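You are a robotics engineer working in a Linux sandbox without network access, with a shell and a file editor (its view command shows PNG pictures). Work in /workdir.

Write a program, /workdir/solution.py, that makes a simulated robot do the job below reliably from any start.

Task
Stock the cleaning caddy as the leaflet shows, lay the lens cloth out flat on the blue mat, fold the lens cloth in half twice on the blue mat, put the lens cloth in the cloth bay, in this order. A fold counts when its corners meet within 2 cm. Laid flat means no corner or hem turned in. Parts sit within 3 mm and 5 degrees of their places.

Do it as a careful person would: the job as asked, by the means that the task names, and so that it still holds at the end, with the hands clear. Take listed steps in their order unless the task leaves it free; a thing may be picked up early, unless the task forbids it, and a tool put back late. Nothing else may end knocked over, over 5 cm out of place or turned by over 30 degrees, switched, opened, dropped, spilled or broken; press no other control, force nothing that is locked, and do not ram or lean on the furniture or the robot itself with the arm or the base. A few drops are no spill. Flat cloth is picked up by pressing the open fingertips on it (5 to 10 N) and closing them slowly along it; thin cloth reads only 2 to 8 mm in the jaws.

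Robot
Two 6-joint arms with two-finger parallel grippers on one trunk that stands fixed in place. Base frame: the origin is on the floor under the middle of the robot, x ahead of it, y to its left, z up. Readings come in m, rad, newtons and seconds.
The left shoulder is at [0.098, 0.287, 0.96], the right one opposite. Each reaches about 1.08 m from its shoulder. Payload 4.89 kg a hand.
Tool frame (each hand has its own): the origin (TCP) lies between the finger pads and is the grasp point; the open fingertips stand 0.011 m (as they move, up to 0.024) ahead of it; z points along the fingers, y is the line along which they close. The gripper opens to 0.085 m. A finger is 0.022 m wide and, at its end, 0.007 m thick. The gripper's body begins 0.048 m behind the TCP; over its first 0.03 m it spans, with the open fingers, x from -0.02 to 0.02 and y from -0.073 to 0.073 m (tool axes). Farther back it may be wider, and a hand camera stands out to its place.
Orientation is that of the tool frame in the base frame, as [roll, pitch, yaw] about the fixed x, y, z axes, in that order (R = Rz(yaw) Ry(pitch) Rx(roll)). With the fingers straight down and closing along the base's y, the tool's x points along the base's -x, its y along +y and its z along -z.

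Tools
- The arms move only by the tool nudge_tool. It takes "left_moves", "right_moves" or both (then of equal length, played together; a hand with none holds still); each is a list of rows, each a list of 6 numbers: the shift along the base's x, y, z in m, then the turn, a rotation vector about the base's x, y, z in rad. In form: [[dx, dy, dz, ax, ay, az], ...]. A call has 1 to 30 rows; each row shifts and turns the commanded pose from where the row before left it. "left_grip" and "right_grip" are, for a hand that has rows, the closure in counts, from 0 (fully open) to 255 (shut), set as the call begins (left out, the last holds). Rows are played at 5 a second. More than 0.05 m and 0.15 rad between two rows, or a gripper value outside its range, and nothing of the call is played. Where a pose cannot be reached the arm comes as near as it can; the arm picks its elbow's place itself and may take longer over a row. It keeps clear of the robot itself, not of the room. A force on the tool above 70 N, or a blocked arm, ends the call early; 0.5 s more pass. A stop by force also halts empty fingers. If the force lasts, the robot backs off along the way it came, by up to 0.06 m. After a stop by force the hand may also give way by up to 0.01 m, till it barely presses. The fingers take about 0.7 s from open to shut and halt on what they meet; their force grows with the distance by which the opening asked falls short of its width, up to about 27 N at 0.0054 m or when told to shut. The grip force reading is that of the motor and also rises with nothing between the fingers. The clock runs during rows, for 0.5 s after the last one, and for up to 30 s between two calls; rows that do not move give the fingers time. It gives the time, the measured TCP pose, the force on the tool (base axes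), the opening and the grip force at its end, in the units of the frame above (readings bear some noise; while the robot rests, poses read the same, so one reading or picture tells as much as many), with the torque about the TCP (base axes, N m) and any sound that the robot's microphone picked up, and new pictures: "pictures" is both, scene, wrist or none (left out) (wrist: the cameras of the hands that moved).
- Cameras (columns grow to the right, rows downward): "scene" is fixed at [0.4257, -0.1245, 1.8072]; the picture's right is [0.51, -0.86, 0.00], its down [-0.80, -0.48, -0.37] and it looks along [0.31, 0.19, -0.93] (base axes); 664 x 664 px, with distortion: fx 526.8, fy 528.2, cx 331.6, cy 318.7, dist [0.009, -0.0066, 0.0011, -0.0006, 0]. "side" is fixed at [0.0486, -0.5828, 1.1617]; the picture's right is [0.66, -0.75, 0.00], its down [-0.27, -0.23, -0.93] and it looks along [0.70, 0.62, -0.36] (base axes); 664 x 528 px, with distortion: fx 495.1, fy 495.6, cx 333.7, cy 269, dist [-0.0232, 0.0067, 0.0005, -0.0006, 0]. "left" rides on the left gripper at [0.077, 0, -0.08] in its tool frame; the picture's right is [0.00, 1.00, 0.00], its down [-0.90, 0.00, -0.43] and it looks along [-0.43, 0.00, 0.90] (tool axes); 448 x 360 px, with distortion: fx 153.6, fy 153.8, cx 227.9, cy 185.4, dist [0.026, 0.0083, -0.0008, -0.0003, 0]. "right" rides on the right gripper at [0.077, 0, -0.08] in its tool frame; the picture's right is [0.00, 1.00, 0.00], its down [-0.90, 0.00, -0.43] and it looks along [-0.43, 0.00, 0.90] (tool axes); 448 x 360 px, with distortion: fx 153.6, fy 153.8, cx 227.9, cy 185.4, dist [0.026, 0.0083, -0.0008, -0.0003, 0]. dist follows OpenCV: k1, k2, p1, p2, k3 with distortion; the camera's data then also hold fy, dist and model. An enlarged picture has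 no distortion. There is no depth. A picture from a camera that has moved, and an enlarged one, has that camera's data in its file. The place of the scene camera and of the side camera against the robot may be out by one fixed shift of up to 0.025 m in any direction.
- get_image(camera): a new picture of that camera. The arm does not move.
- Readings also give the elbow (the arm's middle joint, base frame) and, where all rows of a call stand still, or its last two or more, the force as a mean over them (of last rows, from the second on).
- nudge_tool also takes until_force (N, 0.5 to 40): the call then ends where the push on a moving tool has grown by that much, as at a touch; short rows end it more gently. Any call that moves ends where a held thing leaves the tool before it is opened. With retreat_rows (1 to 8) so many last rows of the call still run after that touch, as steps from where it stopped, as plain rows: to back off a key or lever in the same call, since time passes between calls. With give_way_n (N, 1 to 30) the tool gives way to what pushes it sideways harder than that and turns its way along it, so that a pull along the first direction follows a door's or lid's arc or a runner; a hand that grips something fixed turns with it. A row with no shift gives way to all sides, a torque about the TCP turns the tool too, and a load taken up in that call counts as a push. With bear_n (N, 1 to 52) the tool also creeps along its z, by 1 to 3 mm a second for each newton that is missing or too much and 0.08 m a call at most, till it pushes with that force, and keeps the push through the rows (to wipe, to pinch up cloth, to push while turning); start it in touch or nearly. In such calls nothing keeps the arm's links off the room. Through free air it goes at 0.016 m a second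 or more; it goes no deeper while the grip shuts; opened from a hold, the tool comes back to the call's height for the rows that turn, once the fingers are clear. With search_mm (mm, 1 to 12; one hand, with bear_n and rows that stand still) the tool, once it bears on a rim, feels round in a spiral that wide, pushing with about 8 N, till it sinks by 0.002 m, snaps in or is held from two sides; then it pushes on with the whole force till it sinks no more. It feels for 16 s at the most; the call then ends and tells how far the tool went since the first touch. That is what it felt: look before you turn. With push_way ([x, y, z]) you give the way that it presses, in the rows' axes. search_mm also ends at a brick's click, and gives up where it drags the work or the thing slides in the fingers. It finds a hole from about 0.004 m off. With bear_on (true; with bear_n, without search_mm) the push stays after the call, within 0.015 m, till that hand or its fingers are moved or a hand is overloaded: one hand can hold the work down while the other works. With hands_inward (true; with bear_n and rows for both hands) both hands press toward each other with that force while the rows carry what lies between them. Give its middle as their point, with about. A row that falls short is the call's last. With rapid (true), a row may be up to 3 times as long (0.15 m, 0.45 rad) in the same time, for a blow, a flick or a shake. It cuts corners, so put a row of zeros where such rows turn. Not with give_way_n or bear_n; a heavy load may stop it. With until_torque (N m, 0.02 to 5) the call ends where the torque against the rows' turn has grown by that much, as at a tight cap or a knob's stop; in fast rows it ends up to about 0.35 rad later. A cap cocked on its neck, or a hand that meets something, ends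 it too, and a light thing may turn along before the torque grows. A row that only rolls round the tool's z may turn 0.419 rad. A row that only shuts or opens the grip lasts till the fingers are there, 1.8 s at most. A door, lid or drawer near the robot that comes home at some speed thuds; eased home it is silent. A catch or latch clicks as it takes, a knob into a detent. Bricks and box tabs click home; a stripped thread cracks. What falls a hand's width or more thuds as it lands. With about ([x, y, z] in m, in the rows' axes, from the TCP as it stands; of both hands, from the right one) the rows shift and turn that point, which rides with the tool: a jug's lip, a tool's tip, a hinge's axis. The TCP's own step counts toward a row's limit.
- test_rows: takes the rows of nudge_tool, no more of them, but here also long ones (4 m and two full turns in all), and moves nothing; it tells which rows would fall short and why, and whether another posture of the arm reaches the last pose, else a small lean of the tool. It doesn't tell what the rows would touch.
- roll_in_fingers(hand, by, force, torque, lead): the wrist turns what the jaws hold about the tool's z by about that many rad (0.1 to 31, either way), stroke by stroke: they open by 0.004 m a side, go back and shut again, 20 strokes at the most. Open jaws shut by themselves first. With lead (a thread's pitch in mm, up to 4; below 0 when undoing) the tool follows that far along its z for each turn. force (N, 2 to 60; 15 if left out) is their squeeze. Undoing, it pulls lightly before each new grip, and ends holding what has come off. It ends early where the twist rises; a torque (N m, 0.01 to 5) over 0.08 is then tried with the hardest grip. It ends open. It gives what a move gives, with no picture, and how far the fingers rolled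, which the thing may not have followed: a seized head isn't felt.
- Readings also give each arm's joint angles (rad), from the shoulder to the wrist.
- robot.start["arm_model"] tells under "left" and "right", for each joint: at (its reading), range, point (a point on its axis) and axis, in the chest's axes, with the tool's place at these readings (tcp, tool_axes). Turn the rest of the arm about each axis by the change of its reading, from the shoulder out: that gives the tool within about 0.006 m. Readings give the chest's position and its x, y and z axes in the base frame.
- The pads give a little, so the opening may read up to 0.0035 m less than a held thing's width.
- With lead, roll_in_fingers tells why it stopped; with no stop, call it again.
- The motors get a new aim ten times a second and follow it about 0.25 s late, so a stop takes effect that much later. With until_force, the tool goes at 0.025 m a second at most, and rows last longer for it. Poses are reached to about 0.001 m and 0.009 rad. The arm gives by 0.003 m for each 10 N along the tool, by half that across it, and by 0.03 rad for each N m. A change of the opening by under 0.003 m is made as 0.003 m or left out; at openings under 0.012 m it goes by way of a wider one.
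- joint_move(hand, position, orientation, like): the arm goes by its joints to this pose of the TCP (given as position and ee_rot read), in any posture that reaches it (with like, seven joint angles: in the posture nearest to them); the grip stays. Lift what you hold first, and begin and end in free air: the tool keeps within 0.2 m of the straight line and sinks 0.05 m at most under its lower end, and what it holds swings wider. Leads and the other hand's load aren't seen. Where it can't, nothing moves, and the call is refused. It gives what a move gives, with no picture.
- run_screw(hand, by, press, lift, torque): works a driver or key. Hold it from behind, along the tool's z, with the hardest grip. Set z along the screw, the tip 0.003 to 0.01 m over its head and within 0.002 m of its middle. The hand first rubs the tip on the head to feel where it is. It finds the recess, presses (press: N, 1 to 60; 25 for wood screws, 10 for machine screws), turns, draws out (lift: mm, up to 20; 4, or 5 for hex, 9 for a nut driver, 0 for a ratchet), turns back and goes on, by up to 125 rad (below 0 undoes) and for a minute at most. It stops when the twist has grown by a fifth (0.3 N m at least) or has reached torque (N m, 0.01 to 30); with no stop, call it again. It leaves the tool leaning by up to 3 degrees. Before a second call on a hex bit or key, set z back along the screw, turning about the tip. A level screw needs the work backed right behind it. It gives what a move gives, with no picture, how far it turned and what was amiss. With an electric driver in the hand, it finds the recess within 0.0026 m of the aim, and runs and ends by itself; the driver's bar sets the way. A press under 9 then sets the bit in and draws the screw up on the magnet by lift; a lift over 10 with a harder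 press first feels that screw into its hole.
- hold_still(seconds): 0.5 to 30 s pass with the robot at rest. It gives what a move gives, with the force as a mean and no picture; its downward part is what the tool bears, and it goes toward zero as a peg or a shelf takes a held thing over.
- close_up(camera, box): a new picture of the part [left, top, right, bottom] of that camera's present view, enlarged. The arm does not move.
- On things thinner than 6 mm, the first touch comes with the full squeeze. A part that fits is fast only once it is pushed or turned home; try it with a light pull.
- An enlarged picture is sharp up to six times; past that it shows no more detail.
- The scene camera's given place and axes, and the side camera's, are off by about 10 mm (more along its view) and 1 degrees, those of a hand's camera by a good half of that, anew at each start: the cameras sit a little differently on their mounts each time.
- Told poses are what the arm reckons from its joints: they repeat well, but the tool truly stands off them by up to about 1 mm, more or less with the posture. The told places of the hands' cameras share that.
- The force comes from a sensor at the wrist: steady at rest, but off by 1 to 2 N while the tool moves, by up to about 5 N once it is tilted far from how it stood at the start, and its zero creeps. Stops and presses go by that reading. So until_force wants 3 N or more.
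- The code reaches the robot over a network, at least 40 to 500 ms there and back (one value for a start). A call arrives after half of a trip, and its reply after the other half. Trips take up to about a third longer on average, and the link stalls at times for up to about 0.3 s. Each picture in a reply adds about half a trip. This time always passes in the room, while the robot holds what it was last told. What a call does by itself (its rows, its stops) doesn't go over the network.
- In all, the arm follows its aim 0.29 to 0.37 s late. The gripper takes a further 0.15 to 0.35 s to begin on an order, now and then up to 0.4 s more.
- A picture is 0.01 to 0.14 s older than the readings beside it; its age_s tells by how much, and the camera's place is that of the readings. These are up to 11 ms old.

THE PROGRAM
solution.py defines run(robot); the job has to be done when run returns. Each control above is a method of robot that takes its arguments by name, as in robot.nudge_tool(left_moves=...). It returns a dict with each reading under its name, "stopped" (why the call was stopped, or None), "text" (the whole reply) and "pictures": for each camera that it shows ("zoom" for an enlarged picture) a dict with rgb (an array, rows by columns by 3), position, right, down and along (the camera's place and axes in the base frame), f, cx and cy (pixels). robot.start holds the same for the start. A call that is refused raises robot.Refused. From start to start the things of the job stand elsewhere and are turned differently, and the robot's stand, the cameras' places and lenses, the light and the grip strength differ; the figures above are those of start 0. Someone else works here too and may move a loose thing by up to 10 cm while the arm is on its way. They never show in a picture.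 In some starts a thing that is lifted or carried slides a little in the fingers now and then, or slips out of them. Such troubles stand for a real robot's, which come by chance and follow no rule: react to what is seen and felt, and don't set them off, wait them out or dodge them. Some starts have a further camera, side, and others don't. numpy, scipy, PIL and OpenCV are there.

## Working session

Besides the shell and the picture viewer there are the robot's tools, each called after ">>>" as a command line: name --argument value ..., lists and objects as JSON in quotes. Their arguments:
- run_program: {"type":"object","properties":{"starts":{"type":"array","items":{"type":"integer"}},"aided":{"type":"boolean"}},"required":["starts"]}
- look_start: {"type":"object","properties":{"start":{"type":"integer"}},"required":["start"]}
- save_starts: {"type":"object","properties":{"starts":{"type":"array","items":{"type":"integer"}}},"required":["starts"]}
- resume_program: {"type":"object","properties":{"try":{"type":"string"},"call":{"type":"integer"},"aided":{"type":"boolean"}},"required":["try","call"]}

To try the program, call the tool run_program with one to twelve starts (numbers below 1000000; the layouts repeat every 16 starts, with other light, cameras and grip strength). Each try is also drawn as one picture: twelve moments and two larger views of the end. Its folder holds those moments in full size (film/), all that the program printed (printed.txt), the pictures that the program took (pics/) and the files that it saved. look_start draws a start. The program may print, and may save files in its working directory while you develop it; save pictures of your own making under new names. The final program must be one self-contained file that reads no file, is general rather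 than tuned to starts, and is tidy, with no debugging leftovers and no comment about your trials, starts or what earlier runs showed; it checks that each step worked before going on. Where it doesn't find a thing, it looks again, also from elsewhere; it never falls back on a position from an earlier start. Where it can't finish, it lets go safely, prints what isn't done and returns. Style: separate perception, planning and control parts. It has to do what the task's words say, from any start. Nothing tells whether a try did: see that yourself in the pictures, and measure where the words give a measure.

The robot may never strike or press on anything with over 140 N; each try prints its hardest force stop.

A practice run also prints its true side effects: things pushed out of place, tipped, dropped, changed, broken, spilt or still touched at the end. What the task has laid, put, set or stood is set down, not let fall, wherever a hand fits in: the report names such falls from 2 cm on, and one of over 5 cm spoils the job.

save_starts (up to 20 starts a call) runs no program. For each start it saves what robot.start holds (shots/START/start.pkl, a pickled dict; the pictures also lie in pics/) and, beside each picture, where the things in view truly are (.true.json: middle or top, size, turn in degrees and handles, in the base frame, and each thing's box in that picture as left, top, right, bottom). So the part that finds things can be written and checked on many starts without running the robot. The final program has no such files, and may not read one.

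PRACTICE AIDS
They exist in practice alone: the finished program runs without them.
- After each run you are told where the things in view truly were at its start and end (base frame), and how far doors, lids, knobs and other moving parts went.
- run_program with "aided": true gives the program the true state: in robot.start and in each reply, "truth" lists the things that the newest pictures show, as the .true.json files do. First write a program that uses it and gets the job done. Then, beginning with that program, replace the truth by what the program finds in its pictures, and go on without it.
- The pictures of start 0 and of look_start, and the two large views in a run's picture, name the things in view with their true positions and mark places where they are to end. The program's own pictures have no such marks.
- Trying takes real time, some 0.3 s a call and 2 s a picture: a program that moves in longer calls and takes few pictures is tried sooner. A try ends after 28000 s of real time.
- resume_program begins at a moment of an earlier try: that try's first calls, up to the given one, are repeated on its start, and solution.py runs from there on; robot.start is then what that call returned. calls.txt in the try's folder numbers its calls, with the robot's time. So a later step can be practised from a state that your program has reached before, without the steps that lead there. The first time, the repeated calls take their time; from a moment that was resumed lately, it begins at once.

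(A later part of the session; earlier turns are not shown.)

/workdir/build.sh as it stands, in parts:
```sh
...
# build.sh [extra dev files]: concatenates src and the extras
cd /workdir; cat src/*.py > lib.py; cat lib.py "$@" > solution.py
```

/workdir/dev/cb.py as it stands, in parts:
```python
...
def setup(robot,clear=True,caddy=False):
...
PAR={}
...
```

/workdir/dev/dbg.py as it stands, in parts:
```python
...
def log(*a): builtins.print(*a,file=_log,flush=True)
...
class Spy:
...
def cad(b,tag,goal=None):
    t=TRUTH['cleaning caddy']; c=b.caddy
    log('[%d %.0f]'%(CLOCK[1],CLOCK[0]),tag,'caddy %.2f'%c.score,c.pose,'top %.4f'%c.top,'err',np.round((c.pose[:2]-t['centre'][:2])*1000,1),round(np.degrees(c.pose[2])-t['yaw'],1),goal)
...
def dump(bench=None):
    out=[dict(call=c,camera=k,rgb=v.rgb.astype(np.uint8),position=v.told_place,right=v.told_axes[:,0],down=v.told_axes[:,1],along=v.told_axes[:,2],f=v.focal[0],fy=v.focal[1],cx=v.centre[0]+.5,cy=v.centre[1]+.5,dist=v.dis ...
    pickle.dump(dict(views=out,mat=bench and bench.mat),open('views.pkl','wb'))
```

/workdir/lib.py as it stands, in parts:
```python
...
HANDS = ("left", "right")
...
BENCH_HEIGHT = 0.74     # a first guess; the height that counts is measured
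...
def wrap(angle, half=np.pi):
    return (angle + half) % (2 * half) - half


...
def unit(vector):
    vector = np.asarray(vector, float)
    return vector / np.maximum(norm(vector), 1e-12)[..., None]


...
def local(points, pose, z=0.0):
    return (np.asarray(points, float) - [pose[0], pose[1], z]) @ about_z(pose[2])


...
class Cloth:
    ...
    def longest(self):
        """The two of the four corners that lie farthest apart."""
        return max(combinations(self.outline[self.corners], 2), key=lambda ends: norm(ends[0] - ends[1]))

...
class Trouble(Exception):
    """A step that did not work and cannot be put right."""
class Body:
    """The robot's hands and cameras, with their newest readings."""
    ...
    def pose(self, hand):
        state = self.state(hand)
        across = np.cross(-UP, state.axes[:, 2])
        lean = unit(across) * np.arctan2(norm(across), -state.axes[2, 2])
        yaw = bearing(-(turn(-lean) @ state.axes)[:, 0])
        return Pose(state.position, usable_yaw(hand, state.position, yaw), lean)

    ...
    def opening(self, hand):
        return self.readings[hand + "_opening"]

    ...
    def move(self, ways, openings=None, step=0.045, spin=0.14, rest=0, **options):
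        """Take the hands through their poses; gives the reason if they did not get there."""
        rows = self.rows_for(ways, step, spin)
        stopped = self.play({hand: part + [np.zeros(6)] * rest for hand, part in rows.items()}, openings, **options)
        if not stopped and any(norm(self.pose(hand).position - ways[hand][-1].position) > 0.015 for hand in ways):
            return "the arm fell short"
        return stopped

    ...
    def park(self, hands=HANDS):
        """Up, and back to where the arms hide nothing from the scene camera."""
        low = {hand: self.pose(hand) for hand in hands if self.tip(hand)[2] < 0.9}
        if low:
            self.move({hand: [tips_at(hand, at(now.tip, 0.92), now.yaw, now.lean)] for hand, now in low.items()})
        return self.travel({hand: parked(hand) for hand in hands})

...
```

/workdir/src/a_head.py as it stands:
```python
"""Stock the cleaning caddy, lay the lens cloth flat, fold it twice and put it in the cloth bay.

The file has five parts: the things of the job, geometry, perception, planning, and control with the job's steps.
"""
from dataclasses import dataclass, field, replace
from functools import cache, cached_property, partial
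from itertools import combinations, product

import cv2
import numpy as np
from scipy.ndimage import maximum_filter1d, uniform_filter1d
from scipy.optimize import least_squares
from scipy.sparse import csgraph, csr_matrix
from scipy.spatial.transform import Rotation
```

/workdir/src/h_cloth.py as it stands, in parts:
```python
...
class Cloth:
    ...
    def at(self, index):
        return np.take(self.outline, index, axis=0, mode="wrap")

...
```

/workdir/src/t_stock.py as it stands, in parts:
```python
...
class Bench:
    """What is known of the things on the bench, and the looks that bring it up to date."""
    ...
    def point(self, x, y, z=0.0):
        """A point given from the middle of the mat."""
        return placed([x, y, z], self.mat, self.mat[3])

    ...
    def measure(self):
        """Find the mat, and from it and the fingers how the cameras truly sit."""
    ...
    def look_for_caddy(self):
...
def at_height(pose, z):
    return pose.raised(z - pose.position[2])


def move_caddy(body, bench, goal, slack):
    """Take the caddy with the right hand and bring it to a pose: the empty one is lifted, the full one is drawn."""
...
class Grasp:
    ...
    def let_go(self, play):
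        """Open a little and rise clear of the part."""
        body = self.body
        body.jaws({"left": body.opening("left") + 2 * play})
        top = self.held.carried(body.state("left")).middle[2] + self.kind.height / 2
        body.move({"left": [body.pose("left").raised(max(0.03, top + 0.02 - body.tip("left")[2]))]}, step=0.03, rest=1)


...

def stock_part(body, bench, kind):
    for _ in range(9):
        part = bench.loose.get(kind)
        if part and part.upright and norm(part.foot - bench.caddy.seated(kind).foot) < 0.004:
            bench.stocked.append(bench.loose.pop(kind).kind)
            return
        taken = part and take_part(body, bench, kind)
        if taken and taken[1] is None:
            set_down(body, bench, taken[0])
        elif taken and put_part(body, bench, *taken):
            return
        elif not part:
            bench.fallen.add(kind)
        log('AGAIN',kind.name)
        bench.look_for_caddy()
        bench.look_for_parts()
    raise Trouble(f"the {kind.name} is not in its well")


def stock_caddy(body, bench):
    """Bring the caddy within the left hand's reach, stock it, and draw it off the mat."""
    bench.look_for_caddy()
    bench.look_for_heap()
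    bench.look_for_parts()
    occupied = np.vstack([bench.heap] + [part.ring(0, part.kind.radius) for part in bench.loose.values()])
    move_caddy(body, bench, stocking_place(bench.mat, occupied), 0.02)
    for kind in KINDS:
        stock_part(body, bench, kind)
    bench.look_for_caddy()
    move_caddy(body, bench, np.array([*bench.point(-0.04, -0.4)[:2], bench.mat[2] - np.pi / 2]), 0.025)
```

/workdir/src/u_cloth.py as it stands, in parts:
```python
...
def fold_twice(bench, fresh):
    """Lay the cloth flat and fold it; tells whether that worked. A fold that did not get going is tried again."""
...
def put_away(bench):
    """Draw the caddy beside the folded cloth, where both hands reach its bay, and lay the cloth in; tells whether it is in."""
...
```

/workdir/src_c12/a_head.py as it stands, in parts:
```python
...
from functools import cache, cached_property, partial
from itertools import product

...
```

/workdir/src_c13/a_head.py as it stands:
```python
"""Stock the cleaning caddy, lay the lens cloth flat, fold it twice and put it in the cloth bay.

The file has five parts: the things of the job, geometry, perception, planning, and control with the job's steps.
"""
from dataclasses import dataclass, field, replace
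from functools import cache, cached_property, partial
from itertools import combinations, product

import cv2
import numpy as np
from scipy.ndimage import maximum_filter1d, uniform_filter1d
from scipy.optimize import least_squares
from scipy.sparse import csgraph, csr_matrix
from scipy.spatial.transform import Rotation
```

```bash
cd /workdir && cat src/n_stock.py; for f in dev/dbg.py dev/cb.py dev/ck.py dev/e34.py dev/e18.py; do echo "#### $f"; cat $f; done; head -20 dev/ck2.py
```

```text
# ---------------------------------------------------------------- planning: taking and placing the parts

HEADROOM = 0.018    # under a carried part


def hand_points(opening):
    """Points on the outside of a hand, in the tool frame."""
    tip, half = TIP - tip_setback(opening), opening / 2
    sections = np.array([(0.011, half + 0.008, tip), (0.011, half + 0.014, tip - 0.016), (0.014, half + 0.022, tip - 0.037),
                         (0.020, min(half + 0.04, 0.073), -0.035), (0.020, 0.060 + half * 0.3, -0.048), (0.040, 0.06, -0.08)])
    sections = np.vstack([sections, (sections[1:] + sections[:-1]) / 2])
    points = [section * (i, j, 1) for section in sections for i in (-1, 0, 1) for j in (-1, 1)]
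    points += [(x, y, tip) for x in (-0.011, 0.011) for y in (-half, half)]
    points += [(x, y, z) for x, z in ((-0.02, -0.048), (0.02, -0.048), (-0.04, -0.08), (0.045, -0.07)) for y in (-0.03, 0, 0.03)]
    points += [(x, y, -0.062) for x in (0.06, 0.08, 0.10) for y in (-0.025, 0, 0.025)]
    return np.vstack([points] + [circle(0, 0, radius, z, 10) for radius, z in ((0.045, -0.115), (0.05, -0.15), (0.06, -0.19))])


def hand_clearance(pose, opening, obstacles):
    points = pose.position + hand_points(opening) @ pose.axes.T
    return min((part.distance(points).min() for part in obstacles), default=1.0)


class Relief:
    """The height of all that lies and stands on the bench, on a grid. Each shape is the corners of a convex thing."""
    CELL = 0.004

    def __init__(self, mat, shapes):
        self.mat, self.origin = mat, mat[:2] - [0.5, 1.0]
        self.heights = np.full((250, 520), mat[3] - MAT_THICKNESS, np.float32)
        for points in sorted(shapes, key=lambda points: points[:, 2].max()):
            cv2.fillConvexPoly(self.heights, cv2.convexHull(self.cells(points)[:, ::-1].copy()), float(points[:, 2].max()))
        self.heights = cv2.dilate(self.heights, np.ones((3, 3)))

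    def cells(self, points):
        cells = np.rint((points[..., :2] - self.origin) / self.CELL).astype(np.int32)
        return np.clip(cells, 0, np.array(self.heights.shape, np.int32) - 1)

    def lack(self, points):
        """How far a set of points must rise to be clear of it all."""
        cells = self.cells(points)
        return (self.heights[cells[..., 0], cells[..., 1]] - points[..., 2]).max(axis=-1)

    def clears(self, hand, pose, opening):
        balls, radii = arm_balls(hand, pose)
        return max(self.lack(pose.position + hand_points(opening)[6:] @ pose.axes.T), self.lack(balls - np.outer(radii, UP)) + 0.015) < 0


def pitched(position, yaw, pitch):
    """A pose leant about the line along which the fingers close; above 0 the camera comes underneath."""
    return Pose(np.asarray(position, float), yaw, leaning(-heading(yaw), pitch))


def pitch_of(pose):
    return pose.lean @ leaning(-heading(pose.yaw), 1.0)


def holding(kind, foot, yaw, pitch):
    """The pose that holds an upright part with its foot at a point."""
    pose = pitched(foot + UP * (kind.grip_height + 0.010 + FINGER / 2 * abs(np.sin(pitch))), yaw, pitch)
    return pose.shifted(-(TIP - tip_setback(kind.grip_width) - 0.010) * pose.axes[:, 2])


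def standing_up(held, foot, yaw):
    """The pose in which a part, given in the tool frame, stands upright with its foot at a point."""
    pose = pitched(foot, yaw, np.arctan2(-held.axes[0, 2], -held.axes[2, 2]))
    return pose.shifted(-pose.axes @ held.foot)


@dataclass
class Transfer:
    grip: Pose
    width: float
    put_yaw: float = None   # None: the part is to be stood up on the bench first


def plan_transfer(hand, part, seat, obstacles):
    """The turns of the hand that take an upright part and set it down at a seat with the most room, or None."""
    kind, plans = part.kind, []

    def options(place, pitch, play):
        yaws = arm_bearing(hand, place.foot) + np.linspace(-2.8, 2.8, 41)
        if kind.length:
            yaws = [usable_yaw(hand, place.foot, bearing(place.axes[:, 1]) + half) for half in (0, np.pi)]
        poses = [holding(kind, place.foot, yaw, pitch) for yaw in yaws]
        return [(pose, hand_clearance(pose, kind.grip_width + 2 * play, obstacles)) for pose in poses
                if in_reach(hand, pose.raised(0.11))]

    for pitch in (0.0, 0.25, -0.25, 0.5, -0.5):
        if plans and abs(pitch) > 0.3:
            break
        for (take, room_a), (put, room_b) in product(options(part, pitch, 0.007), options(seat, pitch, 0.004)):
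            room = min(room_a, 0.015) + min(room_b, 0.012) + 3 * min(room_a, room_b, 0.004)
            effort = 0.0012 * (abs(put.yaw - take.yaw) + 0.5 * abs(put.yaw)) + 0.015 * abs(pitch)
            plans.append((room - effort, Transfer(take, kind.grip_width, put.yaw)))
    return max(plans, key=lambda plan: plan[0])[1] if plans else None


def plan_pick_up(hand, part, obstacles, relief):
    """A grip across a fallen part: leant toward its top, so that it can be stood up, or else from straight above."""
    kind, toward_top = part.kind, bearing(part.axes[:, 2])
    width = kind.length if kind.length and abs(part.axes[2, 0]) > 0.7 else 2 * kind.radius
    waist = part.foot + 0.45 * kind.height * part.axes[:, 2]
    floor = part.bottom
    for half, pitch in ((np.pi, 0.6), (0, -1.0), (np.pi, 0.0), (0, 0.0), (np.pi, 0.3), (np.pi, -0.3), (0, 0.3), (0, -0.3)):
        pose = pitched(waist, usable_yaw(hand, waist, toward_top + half), pitch)
        lowest = (pose.position + hand_points(width) @ pose.axes.T)[:, 2].min()
        away = UP - pose.axes[:, 2]
        pose = pose.shifted(away / away[2] * max(0.0, floor + 0.002 - lowest))
        if (in_reach(hand, pose.raised(0.12)) and hand_clearance(pose, width + 0.012, obstacles) > 0.002
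                and (abs(pitch) < 0.5 or relief.clears(hand, pose.raised(0.004), width + 0.012))):
            return Transfer(pose, width)
    return None


def plan_set_down(hand, held, now, spots, relief):
    """The pose that stands a held part on the nearest of some spots; if the grip forbids that, lays it there."""
    stands = abs(pitch_of(standing_up(held, now.position, 0.0))) < 1.25
    for spot in spots:
        if stands:
            yaws = sorted(arm_bearing(hand, spot) + np.linspace(-2.8, 2.8, 15), key=lambda yaw: abs(yaw - now.yaw))
            poses = [standing_up(held, spot, yaw) for yaw in yaws]
        else:
            part = held.carried(now)
            turning = bearing(arm_root(hand) - spot) - bearing(part.axes[:, 2])
            height = now.position[2] - part.bottom
            poses = [pitched(spot + UP * height, usable_yaw(hand, spot, now.yaw + turning + off), pitch_of(now))
                     for off in (0, 0.5, -0.5)]
        for pose in poses:
            if in_reach(hand, pose.raised(0.1)) and relief.clears(hand, pose.raised(0.004), 0.07):
                return pose
    return None


def cheapest_path(costs, first, last):
    """The cells of a grid that lead from one cell to another at the least cost."""
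    cells = np.arange(costs.size).reshape(costs.shape)
    pairs = ((cells[1:], cells[:-1], 1.0), (cells[:, 1:], cells[:, :-1], 1.0),
             (cells[1:, 1:], cells[:-1, :-1], 1.41), (cells[1:, :-1], cells[:-1, 1:], 1.41))
    graph = sum(csr_matrix((length * (costs.flat[a.ravel()] + costs.flat[b.ravel()]), (a.ravel(), b.ravel())), (costs.size,) * 2)
                for a, b, length in pairs)
    following = csgraph.dijkstra(graph, False, cells[tuple(last)], True)[1]
    path = [cells[tuple(first)]]
    while following[path[-1]] >= 0:
        path.append(following[path[-1]])
    return np.column_stack(np.unravel_index(path, costs.shape))


def carry_way(hand, held, width, start, goal, relief):
    """Poses from over one pose to over another. They lead round things where they can, and keep off the bench's edge."""
    load = np.vstack([hand_points(width), held.skin(0.012)[0][::3], held.ring(0, held.kind.radius)])

    def turned(share):
        return pitched(np.zeros(3), start.yaw + share * (goal.yaw - start.yaw),
                       pitch_of(start) + share * (pitch_of(goal) - pitch_of(start)))

    ends, cell = np.array([start.position, goal.position]) * [1, 1, 0], 0.01
    corner = ends.min(axis=0) - [0.12, 0.08, 0]
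    counts = (np.ptp(ends, axis=0)[:2] + [0.24, 0.16]) // cell + 1
    grid = corner + cell * np.stack(np.meshgrid(*map(np.arange, counts), [0], indexing="ij"), axis=-1)[:, :, 0]
    needs = np.max([relief.lack(grid[:, :, None] + load @ turned(share).axes.T) for share in (0, 0.5, 1)], axis=0)
    costs = (1 + 70 * (needs - needs.min()) + 900 * np.maximum(-0.1 - local(grid, relief.mat)[..., 0], 0) ** 2
             + 300 * np.maximum(norm((grid - arm_root(hand))[..., :2]) - 0.89, 0))
    cells = cheapest_path(costs, *np.rint((ends - corner)[:, :2] / cell).astype(int))
    path = uniform_filter1d(np.vstack([ends[[0, 0]], grid[tuple(cells.T)], ends[[1, 1]]]), 3, axis=0, mode="nearest")
    lengths = np.r_[0, np.cumsum(norm(np.diff(path, axis=0)))]
    turning = np.hypot(goal.yaw - start.yaw, pitch_of(goal) - pitch_of(start))
    shares = np.linspace(0, 1, 4 * int(max(lengths[-1] / 0.025, turning / 0.13)) + 5)
    poses = [turned(share).shifted([np.interp(share * lengths[-1], lengths, c) for c in path.T]) for share in shares]
    needs = maximum_filter1d([relief.lack(pose.position + load @ pose.axes.T) for pose in poses], 9)
    return [pose.raised(need + HEADROOM) for pose, need in zip(poses[::4], needs[::4])]


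# ---------------------------------------------------------------- planning: moving the caddy

CADDY_GRIPS = (     # place in the caddy's frame, turn of the hand against it, width, opening
    ((0.028, 0.040), 0.0, 0.0235, 0.038),
    ((0.0, -0.163), 0.0, 0.004, 0.026),
    ((0.098, -0.015), np.pi / 2, 0.004, 0.026),
    ((-0.098, -0.015), np.pi / 2, 0.004, 0.026),
)


def caddy_gap(pose, points):
    """How far the nearest of some points lies outside the caddy's footprint."""
    outside = abs(local(points, pose)[:, :2]) - np.array(CADDY) / 2
    return np.where(outside.max(axis=1) > 0, norm(np.maximum(outside, 0)), outside.max(axis=1)).min()


def stocking_place(mat, occupied):
    """A pose on the mat, wells toward the parts, where the left hand reaches them best."""
    best = None
    for x, y, yaw in product(np.arange(-0.11, 0.01, 0.02), np.arange(-0.14, 0.03, 0.02), np.arange(-0.1, 0.35, 0.1)):
        pose = np.array([*placed([x, y, 0], mat)[:2], mat[2] + yaw])
        if caddy_gap(pose, occupied) < 0.035 or local(placed(rectangle(0, 0, CADDY, 0), pose), mat)[:, 0].min() < -0.215:
            continue
        wells = placed([(*kind.well, 0) for kind in KINDS], pose)
        cost = max(0.86, norm(wells[:, :2] - arm_root("left")[:2]).max()) + 0.05 * abs(yaw) + 0.05 * abs(y + 0.03)
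        if best is None or cost < best[0]:
            best = cost, pose


def caddy_route(start, goal, mat):
    """Poses that take the caddy to a goal; a wide turn is made where there is room for it, beside the mat's middle."""
    turning = wrap(goal[2] - start[2])
    stops = [start, np.array([*goal[:2], start[2] + turning])]
    if abs(turning) > 0.5:
        x, y = local(at(start, 0), mat)[:2]
        spot = placed([np.clip(x, -0.06, 0.0), np.clip(y, -0.3, -0.17), 0], mat)[:2]
        stops[1:1] = [np.array([*spot, start[2]]), np.array([*spot, start[2] + turning])]
    return [a + (b - a) * share for a, b in zip(stops, stops[1:])
            for share in np.linspace(0, 1, int(max(norm((b - a)[:2]) / 0.03, abs(b[2] - a[2]) / 0.12)) + 2)[1:]]


def plan_drag(hand, caddy, route, filled, obstacles):
    """The grip on the caddy that follows most of the route with the least twist on the fingers.

    Gives the hand's poses from the grip on, the width held and the opening, or None.
    """
    plans = []
    for (spot, twist, width, opening), half in product(CADDY_GRIPS, (0, np.pi)):
        tip = caddy.point(*spot, 0.020)
        first = tips_at(hand, tip, usable_yaw(hand, tip, caddy.pose[2] + twist + half), level=True)
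        if not in_reach(hand, first) or hand_clearance(first, opening, obstacles) < 0.004 or (width > 0.01) == bool(filled):
            continue
        poses = [first]
        for pose in route:
            turned = about_z(pose[2] - caddy.pose[2])
            step = Pose(placed(local(first.position, caddy.pose), pose), first.yaw + pose[2] - caddy.pose[2], turned @ first.lean)
            if not in_reach(hand, step):
                break
            poses.append(step)
        way = local(at(route[-1], 0), caddy.pose)
        lever = np.array([-spot[0], 0.055 - spot[1], 0])
        twisting = abs(np.cross(lever, unit(way))[2]) + norm(lever) * min(1.0, abs(route[-1][2] - caddy.pose[2]))
        plans.append((len(poses) / len(route) - 2 * twisting - 0.01 * abs(first.yaw), poses, width, opening))
    return max(plans, key=lambda plan: plan[0])[1:] if plans else None

#### dev/dbg.py

import builtins, os, pickle, time
np.set_printoptions(precision=4, suppress=True, linewidth=170)
_log=open('log.txt','w')
def log(*a): builtins.print(*a,file=_log,flush=True)
def variant(): return int(os.getcwd().split('start')[-1].split('_')[0])//16
TRUTH={}; CLOCK=[0,0]
class Spy:
    def __init__(s,r): s._r=r; s.start=r.start; s.Refused=r.Refused; s._n(r.start)
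    limit=staticmethod(lambda x:0)
    def _n(s,x):
        for t in x.get('truth') or []: TRUTH[t['name']]=t
        if 'clock' in x: CLOCK[0]=x['clock']
        if x.get('stopped') and 'as much as was asked' not in x['stopped']: log('   [%d %.0f] stopped:'%(CLOCK[1],CLOCK[0]),x['stopped'][:100])
        s.limit(x)
        s.text=x.get('text','')
        if 'short' in s.text and not x.get('stopped'): log('   [%d] text:'%CLOCK[1],s.text[:400].replace('\n',' '))
        return x
    def __getattr__(s,n):
        f=getattr(s._r,n)
        def g(**k): CLOCK[1]+=1; return s._n(f(**k))
        return g
def own(): return np.array(TRUTH['lens cloth']['own_corners'])
def cl(tag=''):
    t=TRUTH['lens cloth']; log('[%d %.0f]'%(CLOCK[1],CLOCK[0]),tag,'cloth',t['own_corners'],t.get('lies_open'),t.get('top_z'))
def save(name,v): cv2.imwrite(name+'.png',v.rgb[:,:,::-1].astype(np.uint8))
def topview(v,P,rad,z=0.744,n=500):
    a=np.linspace(rad,-rad,n); X,Y=np.meshgrid(P[0]+a,P[1]+a,indexing='ij')
    return v.sample(v.pixel(np.stack([X,Y,X*0+z],-1))).astype(np.uint8)
def top(b,name,P,rad=0.25):
    v=b.view('scene',P,rad*1.2); cl(name); cv2.imwrite(name+'.png',topview(v,P,rad)[:,:,::-1])
def wz(b,name,h='left'): save(name,b.view(h,b.tip(h),0.05))
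def err(p,tag):
    t=TRUTH[p.kind.name]; log('[%d %.0f]'%(CLOCK[1],CLOCK[0]),tag,p.kind.name,'%.2f'%p.score,np.round((p.foot+p.axes[:,2]*p.kind.height/2-t['centre'])*1000,1),'tilt',t['tilt'])
def cad(b,tag,goal=None):
    t=TRUTH['cleaning caddy']; c=b.caddy
    log('[%d %.0f]'%(CLOCK[1],CLOCK[0]),tag,'caddy %.2f'%c.score,c.pose,'top %.4f'%c.top,'err',np.round((c.pose[:2]-t['centre'][:2])*1000,1),round(np.degrees(c.pose[2])-t['yaw'],1),goal)
VIEWS=[]
_view=Body.view
def _v(self,camera,*a):
    v=_view(self,camera,*a); VIEWS.append((CLOCK[1],camera,v,dict(TRUTH))); return v
Body.view=_v
def dump(bench=None):
    out=[dict(call=c,camera=k,rgb=v.rgb.astype(np.uint8),position=v.told_place,right=v.told_axes[:,0],down=v.told_axes[:,1],along=v.told_axes[:,2],f=v.focal[0],fy=v.focal[1],cx=v.centre[0]+.5,cy=v.centre[1]+.5,dist=v.dist,mount=v.mount,hand=v.hand and (v.hand.position,v.hand.axes,v.hand.opening),truth=t) for c,k,v,t in VIEWS]
    pickle.dump(dict(views=out,mat=bench and bench.mat),open('views.pkl','wb'))
#### dev/cb.py
def level(bench): return bench.mat[3]+CLOTH_THICKNESS
NS=[0]
def look(b,bench,tag,z=None,M=None):
    b.park(); z=z or level(bench)
    c=find_cloth(b.view('scene'),z); v=b.view('scene',c.middle,0.26); c=find_cloth(v,z); cl(tag)
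    K=c.outline[c.corners]; T=own()
    log('   spread %.3f'%c.spread,'chords',np.array([norm(s[0]-s[-1]) for s in c.sides]),'rect',np.round(cv2.minAreaRect(c.outline[:,:2].astype(np.float32))[1],3),'folds',len(c.folds),'gaps',np.round([norm(T[i]-T[j])*1000 for i,j in ((0,3),(1,2),(0,1),(2,3),(0,2),(1,3))]),'err',np.array([norm((T-k)[:,:2]).min() for k in K])*1000)
    M=bench.point(0,0) if M is None else M; im=topview(v,M,0.25).copy()
    for k in T: cv2.circle(im,(int((M[1]+.25-k[1])*1000),int((M[0]+.25-k[0])*1000)),4,(255,0,0),1)
    NS[0]+=1; cv2.imwrite('t%d%s.png'%(NS[0],tag),im[:,:,::-1]); return c
def rise(b,d=np.zeros(3)): b.move({h:[b.pose(h).shifted(d*0.01+UP*0.03),tips_at(h,b.tip(h)+UP*0.09,b.pose(h).yaw,b.pose(h).lean)] for h in HANDS},step=0.02)
def spots(c,side,inside,aside):
    out=[]
    for k,e in ((side[0],unit(side[-1]-side[0])),(side[-1],unit(side[0]-side[-1]))):
        n=np.cross(UP,unit(side[-1]-side[0]))
        p=c.edge(k+e*0.03+n*max(inside,0.02),-e)+e*aside
        out.append(c.edge(p,-n)+n*inside)
    return out
def side_toward(c,d): return max(c.sides,key=lambda s:s.mean(0)@d)
def wpic(b,h,tag,r=0.05):
    NS[0]+=1; save('w%d%s'%(NS[0],tag),b.view(h,b.tip(h),r))
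def peek(b,tag,P,rad=0.25,z=0.745):
    v=b.view('scene',at(P,z),rad*1.1); cl(tag); im=topview(v,P,rad,z).copy()
    for j,k in enumerate(own()): cv2.putText(im,'ABCD'[j],(int((P[1]+rad-k[1])*250/rad)-4,int((P[0]+rad-k[0])*250/rad)+4),0,0.4,(255,0,0),1)
    NS[0]+=1; cv2.imwrite('t%d%s.png'%(NS[0],tag),im[:,:,::-1]); return v
def setup(robot,clear=True,caddy=False):
    robot=Spy(robot); b=Body(robot); bench=Bench(b); M=TRUTH['blue mat']['top']; bench.mat=np.array([M[0],M[1],0,M[2]])
    b.move({'right':[parked('right')],'left':[Pose(np.array([0.55,0.45,1.0]),0.0)]},step=0.14,rapid=True); b.view('scene')
    if clear:
        ps=[TRUTH[k.name] for k in KINDS if k.name in TRUTH and TRUTH[k.name]['centre'][1]<own()[0][1]+0.07]
        for t in sorted(ps,key=lambda t:t['centre'][0]):
            P=np.array(t['centre']); P[2]-=0.024*('blower' in t['name']); y=wrap(np.radians(t['yaw'])+np.pi/2,np.pi/2) if 'tissue' in t['name'] else 0.0
            p=tips_at('left',at(P,P[2]+0.003),y); b.move({'left':[p.raised(0.12),p.raised(0.1),p]},{'left':0.065},step=0.12,spin=0.4,rapid=True); b.jaws({'left':0})
            b.move({'left':[p.raised(0.13),Pose(np.array([0.48,P[1]+0.05,0.93]),y)]},step=0.14,rapid=True); b.jaws({'left':0.065})
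    return b,bench,int(os.getcwd().split('start')[-1])
PAR={}
def cors(cs,views):
    T=own(); log('[%d %.0f] corners'%(CLOCK[1],CLOCK[0]))
    for c in cs:
        j=norm(T-c.point).argmin(); log('    ',c.point,'in %.0f ang %.0f notch %.2f side %d'%(np.degrees(c.inward),np.degrees(c.angle),c.notch,c.side),c.unfolded[:2],'ABCD'[j],np.round((c.point-T[j])*1000,1) if norm(c.point-T[j])<0.02 else '')

def shot(bench,c):
    v=VIEWS[-1][2]; T=own(); NS[0]+=1
    tag='r1' if c.spread>0.7 else 'f1' if c.folded(1) else ('f2' if bench.caddy is None or caddy_gap(bench.caddy.pose,c.middle[None])>0 else 're') if c.folded(2) else 'x'
    cl(tag); log('   spread %.3f'%c.spread,'chords',np.array([norm(s[0]-s[-1]) for s in c.sides]),'size',c.size,'folds',len(c.folds),'gaps',np.round([norm(T[i]-T[j])*1000 for i,j in ((0,3),(1,2),(0,1),(2,3),(0,2),(1,3))]),'bulge %.3f %.3f'%(c.bulge(-AHEAD),c.bulge(AHEAD)))
    M=c.middle; r=0.24 if c.size[1]>0.2 else 0.13; im=topview(v,M,r).copy()
    for j,k in enumerate(T): cv2.circle(im,(int((M[1]+r-k[1])*250/r),int((M[0]+r-k[0])*250/r)),4,((255,0,0),(0,160,0),(0,0,0),(255,0,255))[j],1)
    cv2.imwrite('t%d%s.png'%(NS[0],tag),im[:,:,::-1])
#### dev/ck.py
def gaps(tag):
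    T=own(); f=lambda v:'(%3.0f %3.0f %3.0f)'%tuple(v*1000); D=norm(T[:,None]-T)
    if D.max()>0.2: log('GAP %-4s'%tag,'D-A',f(T[3]-T[0]),'C-B',f(T[2]-T[1]))
    else: log('GAP %-4s'%tag,'rel B: C',f(T[2]-T[1]),'D',f(T[3]-T[1]),'A',f(T[0]-T[1]),'zB %.0f'%(T[1,2]*1000-742),'max xy %.0f xyz %.0f'%(norm((T[:,None]-T)[...,:2]).max()*1000,D.max()*1000))
def plog(b,hands):
    b.robot.get_image(camera=list(hands)[-1]); T=own()
    log('PINCH',[b.opening(h) for h in hands],*['ABCD'[j]+h[0]+str(np.round((T[j]-b.tip(h))*1000).astype(int)) for h in hands for j in range(4) if norm(T[j]-b.tip(h))<0.06])
def shot(bench,c):
    v=VIEWS[-1][2]; T=own(); NS[0]+=1
    tag='r1' if c.spread>0.7 else 'f1' if c.folded(1) else 'f2' if c.size[1]<0.21 else 'x'
    log('[%d %.0f]'%(CLOCK[1],CLOCK[0]),tag,'spread %.3f'%c.spread,'open',TRUTH['lens cloth'].get('lies_open'),'chords',np.array([norm(s[0]-s[-1]) for s in c.sides]).round(3),'size',c.size.round(3),'flat',c.flat)
    if tag!='x': gaps(tag)
    M=c.middle; r=0.24 if tag in('r1','x') else 0.18 if tag=='f1' else 0.11; im=topview(v,M,r).copy()
    for j,k in enumerate(T): cv2.circle(im,(int((M[1]+r-k[1])*250/r),int((M[0]+r-k[0])*250/r)),4,((255,0,0),(0,160,0),(0,0,0),(255,0,255))[j],1)
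    cv2.imwrite('t%d%s.png'%(NS[0],tag),im[:,:,::-1])
BASE=dict(corner={'left':(0.019,0.003,0.0016),'right':(0.012,0.006,0.0012)},x1=0.141,reach1=(0.008,0.028),dx1=0.0,h1=0.015,rel1=0.06,sweep1=0.0,ha=0.007,sweepa=0.025,tol=0.04,
  aside2=(0.015,0.015),z2=0.0,dx2=-0.002,th2=1.0,reach2=0.008,t2=0.5,top2=0.112,h2=0.006,rel2=0.05,
  th=0.8,ins=0.03,w3=0.04,dz3=0.0,slice=0.0,lift3=0.0,end3=0.055,t3=0.7,aside3=(0.018,0.044),drag3=0.0,h3=0.014,rel3=0.028)
def transfer(bench,c,o):
    PAR.update(BASE); PAR.update(o); log('VARIANT',o); b=bench.body; top=scoop_up(bench,c)
    if top:
        b.view('right'); gaps('hang')
        end=replace(top,middle=bench.point(-0.07,local(top.middle,bench.mat)[1],CLOTH_THICKNESS),angle=np.pi/2,tilt=-PAR['t3'])
        if lay_down(b,top,end,-AHEAD,0.15-PAR['ins'],PAR['h3'],PAR['drag3']): let_go(b,HANDS,opening=PAR['rel3'])
    put_cloth_down(bench); return survey_cloth(bench,3)
#### dev/e34.py
S1={}; S2=dict(kpsi=(0.35,0.0),kw=0.06,kb=(0.02,0.022)); S3=dict(kpsi=(0.2,0.2),kw=0.045,kb=(0.015,0.016)); S4=dict(kbear=3); S5=dict(kpsi=(0.3,0.1),kw=0.06,kb=(0.015,0.018),kbear=9,kt=0.3)
CC=dict(kyaw=(-2.3,2.3),kpsi=(0,0),kpitch=0.12,kt=0.2,kspl=(0.1,0.1))
C1=dict(CC,kw=0.08,ka=(0.017,0.02),kb=(0.015,0.018),kbear=4); C2=dict(CC,kw=0.065,ka=(0.012,0.015),kb=(0.011,0.014),kbear=4)
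H1=dict(kyaw=(-np.pi/2,np.pi/2),kpsi=(0,0),kw=0.055,ka=(0.018,0.02),kb=(0.018,0.022),kt=0.0,kspl=(0,0))
D2=dict(way1=DRAG2)
VAR={1:({},[C1,S1,H1]),17:(D2,[S1,C2,S2]),33:({},[C2,S3,C1]),49:(D2,[H1,S2,S4]),
     14:({},[S2,C1,S5]),30:(D2,[C1,H1,S3]),46:({},[S3,C2,S1]),2:({},[S1,S4,S2]),18:({},[S4,S5,S3]),34:(D2,[S5,S2,S1]),
     62:(D2,[C2,S4,H1]),12:({},[H1,C1,S5])}
def run(robot):
    b,bench,n=setup(robot); PAR.update(BASE); o,ts=VAR[n]; PAR.update(o); log(VAR[n])
    try:
        bench.measure()
        def limit(v):
            if CLOCK[0]>350: raise Trouble('time')
        Spy.limit=staticmethod(limit)
        c=fold_twice(bench)
        for o in ts:
            if c.size[1]<0.21: c=transfer(bench,c,o)
    except Trouble as e: log('TROUBLE',e)
    finally: dump(bench)
#### dev/e18.py
def run(robot):
    robot=Spy(robot); body=Body(robot); bench=Bench(body); n=int(os.getcwd().split('start')[-1]); rng=np.random.default_rng(n)
    try:
        bench.measure(); log(bench.mat,TRUTH['blue mat']['top'])
        if n<16: stock_caddy(body,bench)
        else:
            bench.look_for_caddy(); bench.look_for_heap(); bench.look_for_parts()
            occupied = np.vstack([bench.heap] + [part.ring(0, part.kind.radius) for part in bench.loose.values()])
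            kind=KINDS[n%7]; g,_=take_part(body,bench,kind); R=bench.relief(); now=body.pose('left')
            spot=[s for s in bench.free_spots(now.position,R) if s[0]>bench.mat[0]-0.06 and s[1]>bench.mat[1]+0.1][0]
            body.move({'left':[now.raised(0.11)]}); yaw=rng.uniform(-1.5,1.5)
            p=pitched(spot+UP*0.16,yaw,-0.85); body.move({'left':[p]},rest=1); g.holds()
            body.move({'left':[p.raised(spot[2]+0.003-g.held.carried(p).bottom)]},step=0.02); body.jaws({'left':0.075}); body.move({'left':[p]})
            bench.fallen.add(kind); bench.look_for_parts(); log('LAID',TRUTH[kind.name])
            occupied = np.vstack([bench.heap] + [points for part in bench.loose.values() for _,points in part.pieces()])
            move_caddy(body, bench, stocking_place(bench.mat, occupied), 0.02)
            stock_part(body,bench,kind)
    except Trouble as e: log('TROUBLE',e)
    finally: dump(bench)
OLD=((-0.02,0.296),(-0.01, 0.266), (0, 0.236), (0.18, 0.0775), (0.15, 0.1))
DRAG=((-0.08,0.296),(-0.07,0.266),(-0.06,0.236),(0.06,0.175),(0.18,0.15),(0.19,0.08),(0.15,0.1))
DRAG2=((-0.06,0.296),(-0.05,0.266),(-0.04,0.236),(0.08,0.15),(0.205,0.12),(0.2,0.08),(0.15,0.1))
BASE.update(sweep1=0.02,rel1=0.05,h1=0.01,reach1=(0.008,0.02),way1=DRAG,x1=0.139,
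  kyaw=(0.0,0.0),ka=(0.02,0.022),kb=(0.016,0.018),kpsi=(0.3,0.1),kw=0.05,kbear=6,kt=0.6,kh=0.008,krel=0.028,kpitch=0.0,kspl=(0.15,0.15),klen=0.125)
def kgrab(bench,c):
    b=bench.body; right,left=c.ends(AHEAD); T=own()
    log('   far ends: right-T',np.round((right-T)*1000).astype(int).tolist())
    sp=Span.between(at(left,bench.mat[3]),at(right,bench.mat[3])).inset(PAR['kb'],-np.array(PAR['ka'])); w=PAR['kw']
    poses={}
    for h,y,psi in zip(HANDS,PAR['kyaw'],PAR['kpsi']):
        yaw=y+sp.angle-np.pi/2
        p=on_fingertips(tips_at(h,sp.tip(h),yaw,leaning(sp.outward(h),psi)+leaning(-heading(yaw),PAR['kpitch']),level=not y))
        poses[h]=p.raised(abs(p.axes[2,1])*w/2+0.002)
    log('   kposes',[np.round(p.lean[:2],2) for p in poses.values()],'apart %.3f'%arms_apart(poses))
    r=come_over(b,poses,w,0.03)
    if r: log('   come',r); return None
    b.move({h:[p.raised(0.006-tip_setback(w))] for h,p in poses.items()},dict.fromkeys(poses,w),step=0.02,until_force=10)
    b.stay(poses,4,bear_n=PAR['kbear'],push_way=DOWN)
    log('   down',[round((b.tip(h)[2]-poses[h].tip[2])*1000,1) for h in HANDS],[b.force(h) for h in HANDS]); wpic(b,'right','k0')
```

```bash
cd /workdir && python3 - <<'E'
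import re
p='src/a_head.py'; s=open(p).read(); 
print([f for f in __import__('glob').glob('src/*.py') if 'combinations(' in open(f).read()])
s=s.replace('from itertools import combinations, product','from itertools import product'); open(p,'w').write(s)
p='src/n_stock.py'; s=open(p).read()
s=s.replace("""        plans.append((len(poses) / len(route) - 2 * twisting - 0.01 * abs(first.yaw), poses, width, opening))""",
"""        pushing = bool(filled) * lever @ unit(way)
        plans.append((len(poses) / len(route) - 2 * twisting - 0.5 * pushing - 0.01 * abs(first.yaw), poses, width, opening))""")
s=s.replace('''"""The grip on the caddy that follows most of the route with the least twist on the fingers.
''','''"""The grip on the caddy that follows most of the route with the least twist on the fingers, pulling rather than pushing.
''')
open(p,'w').write(s)
p='src/t_stock.py'; s=open(p).read()
s=s.replace('''def stock_caddy(body, bench):
    """Bring the caddy within the left hand's reach, stock it, and draw it off the mat."""
''','''def stock_caddy(body, bench):
    """Bring the caddy within the left hand's reach and stock it."""
''')
s=s.replace('''        stock_part(body, bench, kind)
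    bench.look_for_caddy()
    move_caddy(body, bench, np.array([*bench.point(-0.04, -0.4)[:2], bench.mat[2] - np.pi / 2]), 0.025)
''','''        stock_part(body, bench, kind)


def clear_mat(body, bench):
    """Draw the caddy off the mat, to the right, with its bay toward the robot."""
    bench.look_for_caddy()
    move_caddy(body, bench, np.array([*bench.point(-0.04, -0.38)[:2], bench.mat[2] - np.pi / 2]), 0.025)
''')
open(p,'w').write(s)
open('src/w_run.py','w').write('''

# ---------------------------------------------------------------- the job as a whole

def handle_cloth(bench):
    for attempt in range(4):
        clear_mat(bench.body, bench)
        if fold_twice(bench, fresh=not attempt) and put_away(bench):
            return
    raise Trouble("the lens cloth is not folded in its bay")


def give_up(body):
    """Lower whatever the hands hold till it rests, let go and draw back."""
    for hand in HANDS:
        if 0.0007 < body.opening(hand) and body.readings[hand + "_finger_force"] > 3:
            body.move({hand: [at_height(body.pose(hand), BENCH_HEIGHT + 0.035)]}, until_force=5)
            let_go(body, [hand], opening=body.opening(hand) + 0.025)


def run(robot):
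    body = Body(robot)
    bench = Bench(body)
    steps = ["stock the caddy", "lay the lens cloth flat, fold it twice and put it in the cloth bay"]
    try:
        bench.measure()
        stock_caddy(body, bench)
        steps.pop(0)
        handle_cloth(bench)
        print("The job is done.")
    except (Trouble, robot.Refused) as trouble:
        print(f"Not done: {'; '.join(steps)} ({trouble}).")
        give_up(body)
    body.park()
''')
E
cat > dev/base.py <<'E'
DRAG=((-0.08,0.296),(-0.07,0.266),(-0.06,0.236),(0.06,0.175),(0.18,0.15),(0.19,0.08),(0.15,0.1))
BASE=dict(corner={'left':(0.019,0.003,0.0016),'right':(0.012,0.006,0.0012)},x1=0.1325,reach1=(0.008,0.02),way1=DRAG,h1=0.01,rel1=0.05,sweep1=0.02,ha=0.007,sweepa=0.025,tol=0.04,
  aside2=(0.015,0.015),z2=0.0,dx2=-0.002,th2=1.0,reach2=0.008,t2=0.5,top2=0.112,h2=0.006,rel2=0.05,pull2=0.558,sweep2=0.0,apex=0.036,
  kd={'left':0.026,'right':0.028},kspl=0.35,kt=0.3,end3=0.06,h3=0.007,rel3=0.038,unpinch=0,pat=0)
E
cat > dev/e36.py <<'E'
VAR={32:dict(),35:dict(sweep2=0.025,unpinch=4),37:dict(sweep2=0.035,pat=1,kt=0.15),38:dict(sweep2=0.025,kt=0.45,h3=0.004,rel3=0.045),43:dict(unpinch=4,pat=1,rel3=0.05),
     41:dict(sweep2=0.015,h3=0.012,rel3=0.03),44:dict(sweep2=0.025,unpinch=7,rel3=0.045),
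     36:dict(rec=1),39:dict(rec=1,apex=0.03),42:dict(rec=1,apex=0.024),65:dict(rec=1,apex=0.03),45:dict(again=1,sweep2=0.025)}
def run(robot):
    b,bench,n=setup(robot); PAR.update(BASE); PAR.update(VAR[n]); log('VARIANT',VAR[n])
    try:
        bench.measure()
        def limit(v):
            if CLOCK[0]>430: Spy.limit=staticmethod(lambda v:0); raise Trouble('time')
        Spy.limit=staticmethod(limit)
        bench.look_for_caddy(); cad(bench,'first')
        if abs(wrap(bench.caddy.pose[2]+np.pi/2))>0.6 or local(at(bench.caddy.pose,0),bench.mat)[1]>-0.33: clear_mat(b,bench)
        log('RESULT',fold_twice(bench,not PAR.get('rec')) and put_away(bench))
    except Trouble as e: log('TROUBLE',e)
    finally: dump(bench)
E
./build.sh dev/dbg.py dev/cb.py dev/ck.py dev/base.py dev/e36.py; cat /tmp/dry2.py; cat fake.py | head -80; grep -h "cleaning caddy" -A8 shots/{0,3,6}/pics/000_scene.true.json 2>/dev/null | head -40; ls shots/0 shots/0/pics
```

```text
[]
import sys,os; sys.path.insert(0,'/workdir'); os.chdir('/tmp/dry_start1')
from fake import *
exec(open('/workdir/solution.py').read())
R=sys.argv[1]; f=Fake(R); S=[v for v in f.V if v['camera']=='scene']; PAR.update(BASE)
b=Body(Spy(f)); bench=Bench(b); bench.mat=pickle.load(open(f'/workdir/runs/{R}/views.pkl','rb'))['mat']; b.mounts['scene'][:]=S[-1]['mount']
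def getc(v): f.cur=v; return find_cloth(b.view('scene',bench.point(0,0),0.2),0.745)
bench.edge=-0.2203
cs=[(v,getc(v)) for v in S if v['truth'].get('lens cloth') and v['call']>40]
Cloth.unmoved=lambda *a:True
def show(tag):
    print(tag,f.t); 
    for p,R_ in f.trace: print('  ',np.round(p['left'],3),np.round(p['right'],3),np.round(R_['left'][:,2],2),np.round(R_['right'][:,2],2))
    f.trace.clear()
v,c=[(v,c) for v,c in cs if c and c.spread>0.9][1]; f.cur=v; b.park(); fold_once(bench,c); b.park(); show('F1')
for o in (S1,C1,H1):
    v,c=[(v,c) for v,c in cs if c and c.size[1]<0.2][1]; f.cur=v; transfer(bench,c,o); show('F3')
"""kinematic dry run: from fake import *"""
import pickle,numpy as np,os
from scipy.spatial.transform import Rotation as R
class Fake:
    class Refused(Exception): pass
    def __init__(s,run):
        s.V=pickle.load(open(f'/workdir/runs/{run}/views.pkl','rb'))['views']; s.p={'left':np.array([.42,.5,1.05]),'right':np.array([.42,-.5,1.05])}
        s.R={h:np.diag([-1.,1,-1]) for h in s.p}; s.o={h:.085 for h in s.p}; s.t=0; s.cur=None; s.start=s.reply(); s.trace=[]
    def reply(s,**k):
        d=dict(clock=s.t,stopped=None,text='',**k)
        for h in s.p: d.update({h+'_position':s.p[h].tolist(),h+'_ee_rot':R.from_matrix(s.R[h]).as_euler('xyz').tolist(),h+'_opening':s.o[h],h+'_force':[0,0,0]})
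        if s.cur: d['truth']=list(s.cur['truth'].values())
        return d
    def nudge_tool(s,**k):
        n=0
        for h in s.p:
            rows=k.get(h+'_moves') or []; n=max(n,len(rows)); assert len(rows)<=30; f=3 if k.get('rapid') else 1
            for r in rows:
                r=np.array(r); assert np.linalg.norm(r[:3])<=.05*f and np.linalg.norm(r[3:])<=.15*f+(0.27 if abs(r[3:5]).max()<1e-3 else 0),r
                s.p[h]=s.p[h]+r[:3]; s.R[h]=R.from_rotvec(r[3:]).as_matrix()@s.R[h]
            if h+'_grip' in k: assert rows; s.o[h]=max(.0035,.085*(1-k[h+'_grip']/255))
        assert n; s.t+=n*.2+.8; s.trace.append((dict(s.p),dict(s.R))); return s.reply()
    def pic(s,camera):
        return s.cur if s.cur and s.cur['camera']==camera else next(v for v in s.V if v['camera']==camera)
    def get_image(s,camera): return s.reply(pictures={camera:s.pic(camera)})
    def close_up(s,camera,box): return s.reply(pictures={'zoom':s.pic(camera)})
{"time_s": 0.0, "things": [{"name": "cleaning caddy", "centre": [0.836, -0.302, 0.756], "size": [0.2, 0.33, 0.03], "yaw": -15.0, "tilt": 0, "foot_top_z": [0.74, 0.773], "box": [423, 289, 615, 475]}, {"name": "lens cleaner bottle", "centre": [0.793, 0.25, 0.786], "size": [0.036, 0.036, 0.091], "yaw": 87.0, "tilt": 0, "foot_top_z": [0.74, 0.831], "box": [259, 249, 279, 280]}, {"name": "rinse bottle", "centre": [0.762, 0.351, 0.786], "size": [0.036, 0.036, 0.091], "yaw": 49.0, "tilt": 0, "foot_top_z": [0.74, 0.831], "box": [211, 239, 233, 270]}, {"name": "air blower", "centre": [0.714, 0.223, 0.801], "size": [0.048, 0.048, 0.122], "yaw": 127.0, "tilt": 0, "foot_top_z": [0.74, 0.862], "box": [247, 283, 272, 315]}, {"name": "swab tube", "centre": [0.655, 0.355, 0.782], "size": [0.031, 0.031, 0.084], "yaw": 132.0, "tilt": 0, "foot_top_z":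 [0.74, 0.824], "box": [178, 278, 203, 307]}, {"name": "lens brush", "centre": [0.679, 0.546, 0.787], "size": [0.024, 0.024, 0.094], "yaw": -170.0, "tilt": 0, "foot_top_z": [0.74, 0.834], "box": [112, 234, 137, 257]}, {"name": "loupe", "centre": [0.78, 0.508, 0.767], "size": [0.042, 0.042, 0.055], "yaw": 140.0, "tilt": 0, "foot_top_z": [0.74, 0.795], "box": [158, 207, 181, 234]}, {"name": "lens tissue pack", "centre": [0.764, 0.445, 0.776], "size": [0.056, 0.022, 0.072], "yaw": -10.0, "tilt": 0, "foot_top_z": [0.74, 0.812], "box": [170, 216, 203, 254]}, {"name": "lens cloth", "centre": [0.885, 0.273, 0.747], "corners": [[0.823, 0.134, 0.76], [1.021, 0.264, 0.75], [1.017, 0.289, 0.741], [0.802, 0.38, 0.752]], "top_z": 0.768, "own_corners": [[0.877, 0.367, 0.756], [0.86, 0.147, 0.743], [0.894, 0.31, 0.744], [0.891, 0.218, 0.756]], "lies_open": 0.35, "box": [223, 187, 331, 285]}, {"name": "blue mat", "top": [0.818, -0.025, 0.742], "size": [0.38, 0.38], "yaw": -90.0}, {"name": "cloth bay", "top": [0.819, -0.366, 0.745], "size": [0.19, 0.188], "yaw": -15.0}]}
--
{"time_s": 0.0, "things": [{"name": "cleaning caddy", "centre": [0.934, -0.315, 0.757], "size": [0.2, 0.33, 0.03], "yaw": 166.0, "tilt": 1, "foot_top_z": [0.74, 0.774], "box": [386, 322, 548, 520]}, {"name": "lens cleaner bottle", "centre": [0.828, 0.141, 0.786], "size": [0.036, 0.036, 0.091], "yaw": -151.0, "tilt": 0, "foot_top_z": [0.74, 0.831], "box": [286, 241, 305, 269]}, {"name": "rinse bottle", "centre": [0.694, 0.27, 0.786], "size": [0.036, 0.036, 0.091], "yaw": 1.0, "tilt": 0, "foot_top_z": [0.74, 0.831], "box": [198, 224, 222, 254]}, {"name": "air blower", "centre": [0.764, 0.269, 0.801], "size": [0.048, 0.048, 0.122], "yaw": -110.0, "tilt": 0, "foot_top_z": [0.74, 0.862], "box": [226, 204, 251, 238]}, {"name":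 "swab tube", "centre": [0.788, 0.378, 0.782], "size": [0.031, 0.031, 0.084], "yaw": 87.0, "tilt": 0, "foot_top_z": [0.74, 0.824], "box": [211, 161, 233, 193]}, {"name": "lens brush", "centre": [0.679, 0.149, 0.787], "size": [0.024, 0.024, 0.094], "yaw": 100.0, "tilt": 0, "foot_top_z": [0.74, 0.834], "box": [221, 276, 241, 300]}, {"name": "loupe", "centre": [0.702, 0.395, 0.767], "size": [0.042, 0.042, 0.055], "yaw": -155.0, "tilt": 0, "foot_top_z": [0.74, 0.795], "box": [175, 182, 198, 209]}, {"name": "lens tissue pack", "centre": [0.75, 0.144, 0.776], "size": [0.056, 0.022, 0.072], "yaw": 6.0, "tilt": 0, "foot_top_z": [0.74, 0.812], "box": [247, 256, 278, 291]}, {"name": "lens cloth", "centre": [0.969, 0.25, 0.747], "corners": [[0.91, 0.11, 0.756], [1.106, 0.244, 0.75], [1.101, 0.268, 0.741], [0.885, 0.356, 0.753]], "top_z": 0.766, "own_corners": [[0.96, 0.342, 0.756], [0.947, 0.125, 0.742], [0.979, 0.288, 0.744], [0.977, 0.195, 0.757]], "lies_open": 0.35, "box": [267, 154, 379, 253]}, {"name": "blue mat", "top": [0.868, -0.125, 0.742], "size": [0.38, 0.38], "yaw": -90.0}, {"name": "cloth bay", "top": [0.95, -0.251, 0.747], "size": [0.19, 0.188], "yaw": 166.0}]}
--
{"time_s": 0.0, "things": [{"name": "cleaning caddy", "centre": [0.843, -0.274, 0.756], "size": [0.2, 0.33, 0.03], "yaw": -172.0, "tilt": 0, "foot_top_z": [0.74, 0.773], "box": [401, 353, 611, 588]}, {"name": "lens cleaner bottle", "centre": [0.772, 0.504, 0.786], "size": [0.036, 0.036, 0.091], "yaw": 102.0, "tilt": 0, "foot_top_z": [0.74, 0.831], "box": [287, 87, 307, 126]}, {"name": "rinse bottle", "centre": [0.64, 0.395, 0.786], "size": [0.036, 0.036, 0.091], "yaw": 120.0, "tilt": 0, "foot_top_z": [0.74, 0.831], "box": [243, 157, 266, 193]}, {"name": "air blower", "centre": [0.745, 0.399, 0.801], "size":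 [0.048, 0.048, 0.122], "yaw": -9.0, "tilt": 0, "foot_top_z": [0.74, 0.862], "box": [292, 130, 317, 173]}, {"name": "swab tube", "centre": [0.64, 0.33, 0.782], "size": [0.031, 0.031, 0.084], "yaw": -84.0, "tilt": 0, "foot_top_z": [0.74, 0.824], "box": [255, 186, 276, 219]}, {"name": "lens brush", "centre": [0.651, 0.464, 0.787], "size": [0.024, 0.024, 0.094], "yaw": 94.0, "tilt": 0, "foot_top_z": [0.74, 0.834], "box": [238, 124, 256, 159]}, {"name": "loupe", "centre": [0.705, 0.258, 0.767], "size": [0.042, 0.042, 0.055], "yaw": -180.0, "tilt": 0, "foot_top_z": [0.74, 0.795], "box": [301, 213, 323, 242]}, {"name": "lens tissue pack", "centre": [0.627, 0.246, 0.776], "size": [0.056, 0.022, 0.072], "yaw": 33.0, "tilt": 0, "foot_top_z": [0.74, 0.812], "box": [261, 223, 291, 266]}, {"name": "lens cloth", "centre": [0.907, 0.359, 0.747], "corners": [[0.853, 0.217, 0.757], [1.043, 0.358, 0.749], [1.037, 0.383, 0.741], [0.817, 0.462, 0.753]], "top_z": 0.766, "own_corners": [[0.894, 0.451, 0.756], [0.889, 0.233, 0.741], [0.914, 0.397, 0.744], [0.916, 0.304, 0.757]], "lies_open": 0.35, "box": [327, 114, 450, 220]}, {"name": "blue mat", "top": [0.818, 0.025, 0.742], "size": [0.38, 0.38], "yaw": -90.0}, {"name": "cloth bay", "top": [0.834, -0.209, 0.746], "size": [0.19, 0.188], "yaw": -172.0}]}
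shots/0:
pics
start.pkl

shots/0/pics:
000_left.json
000_left.png
000_left.true.json
000_right.json
000_right.png
000_right.true.json
000_scene.json
000_scene.png
000_scene.true.json
000_side.json
000_side.png
000_side.true.json
```

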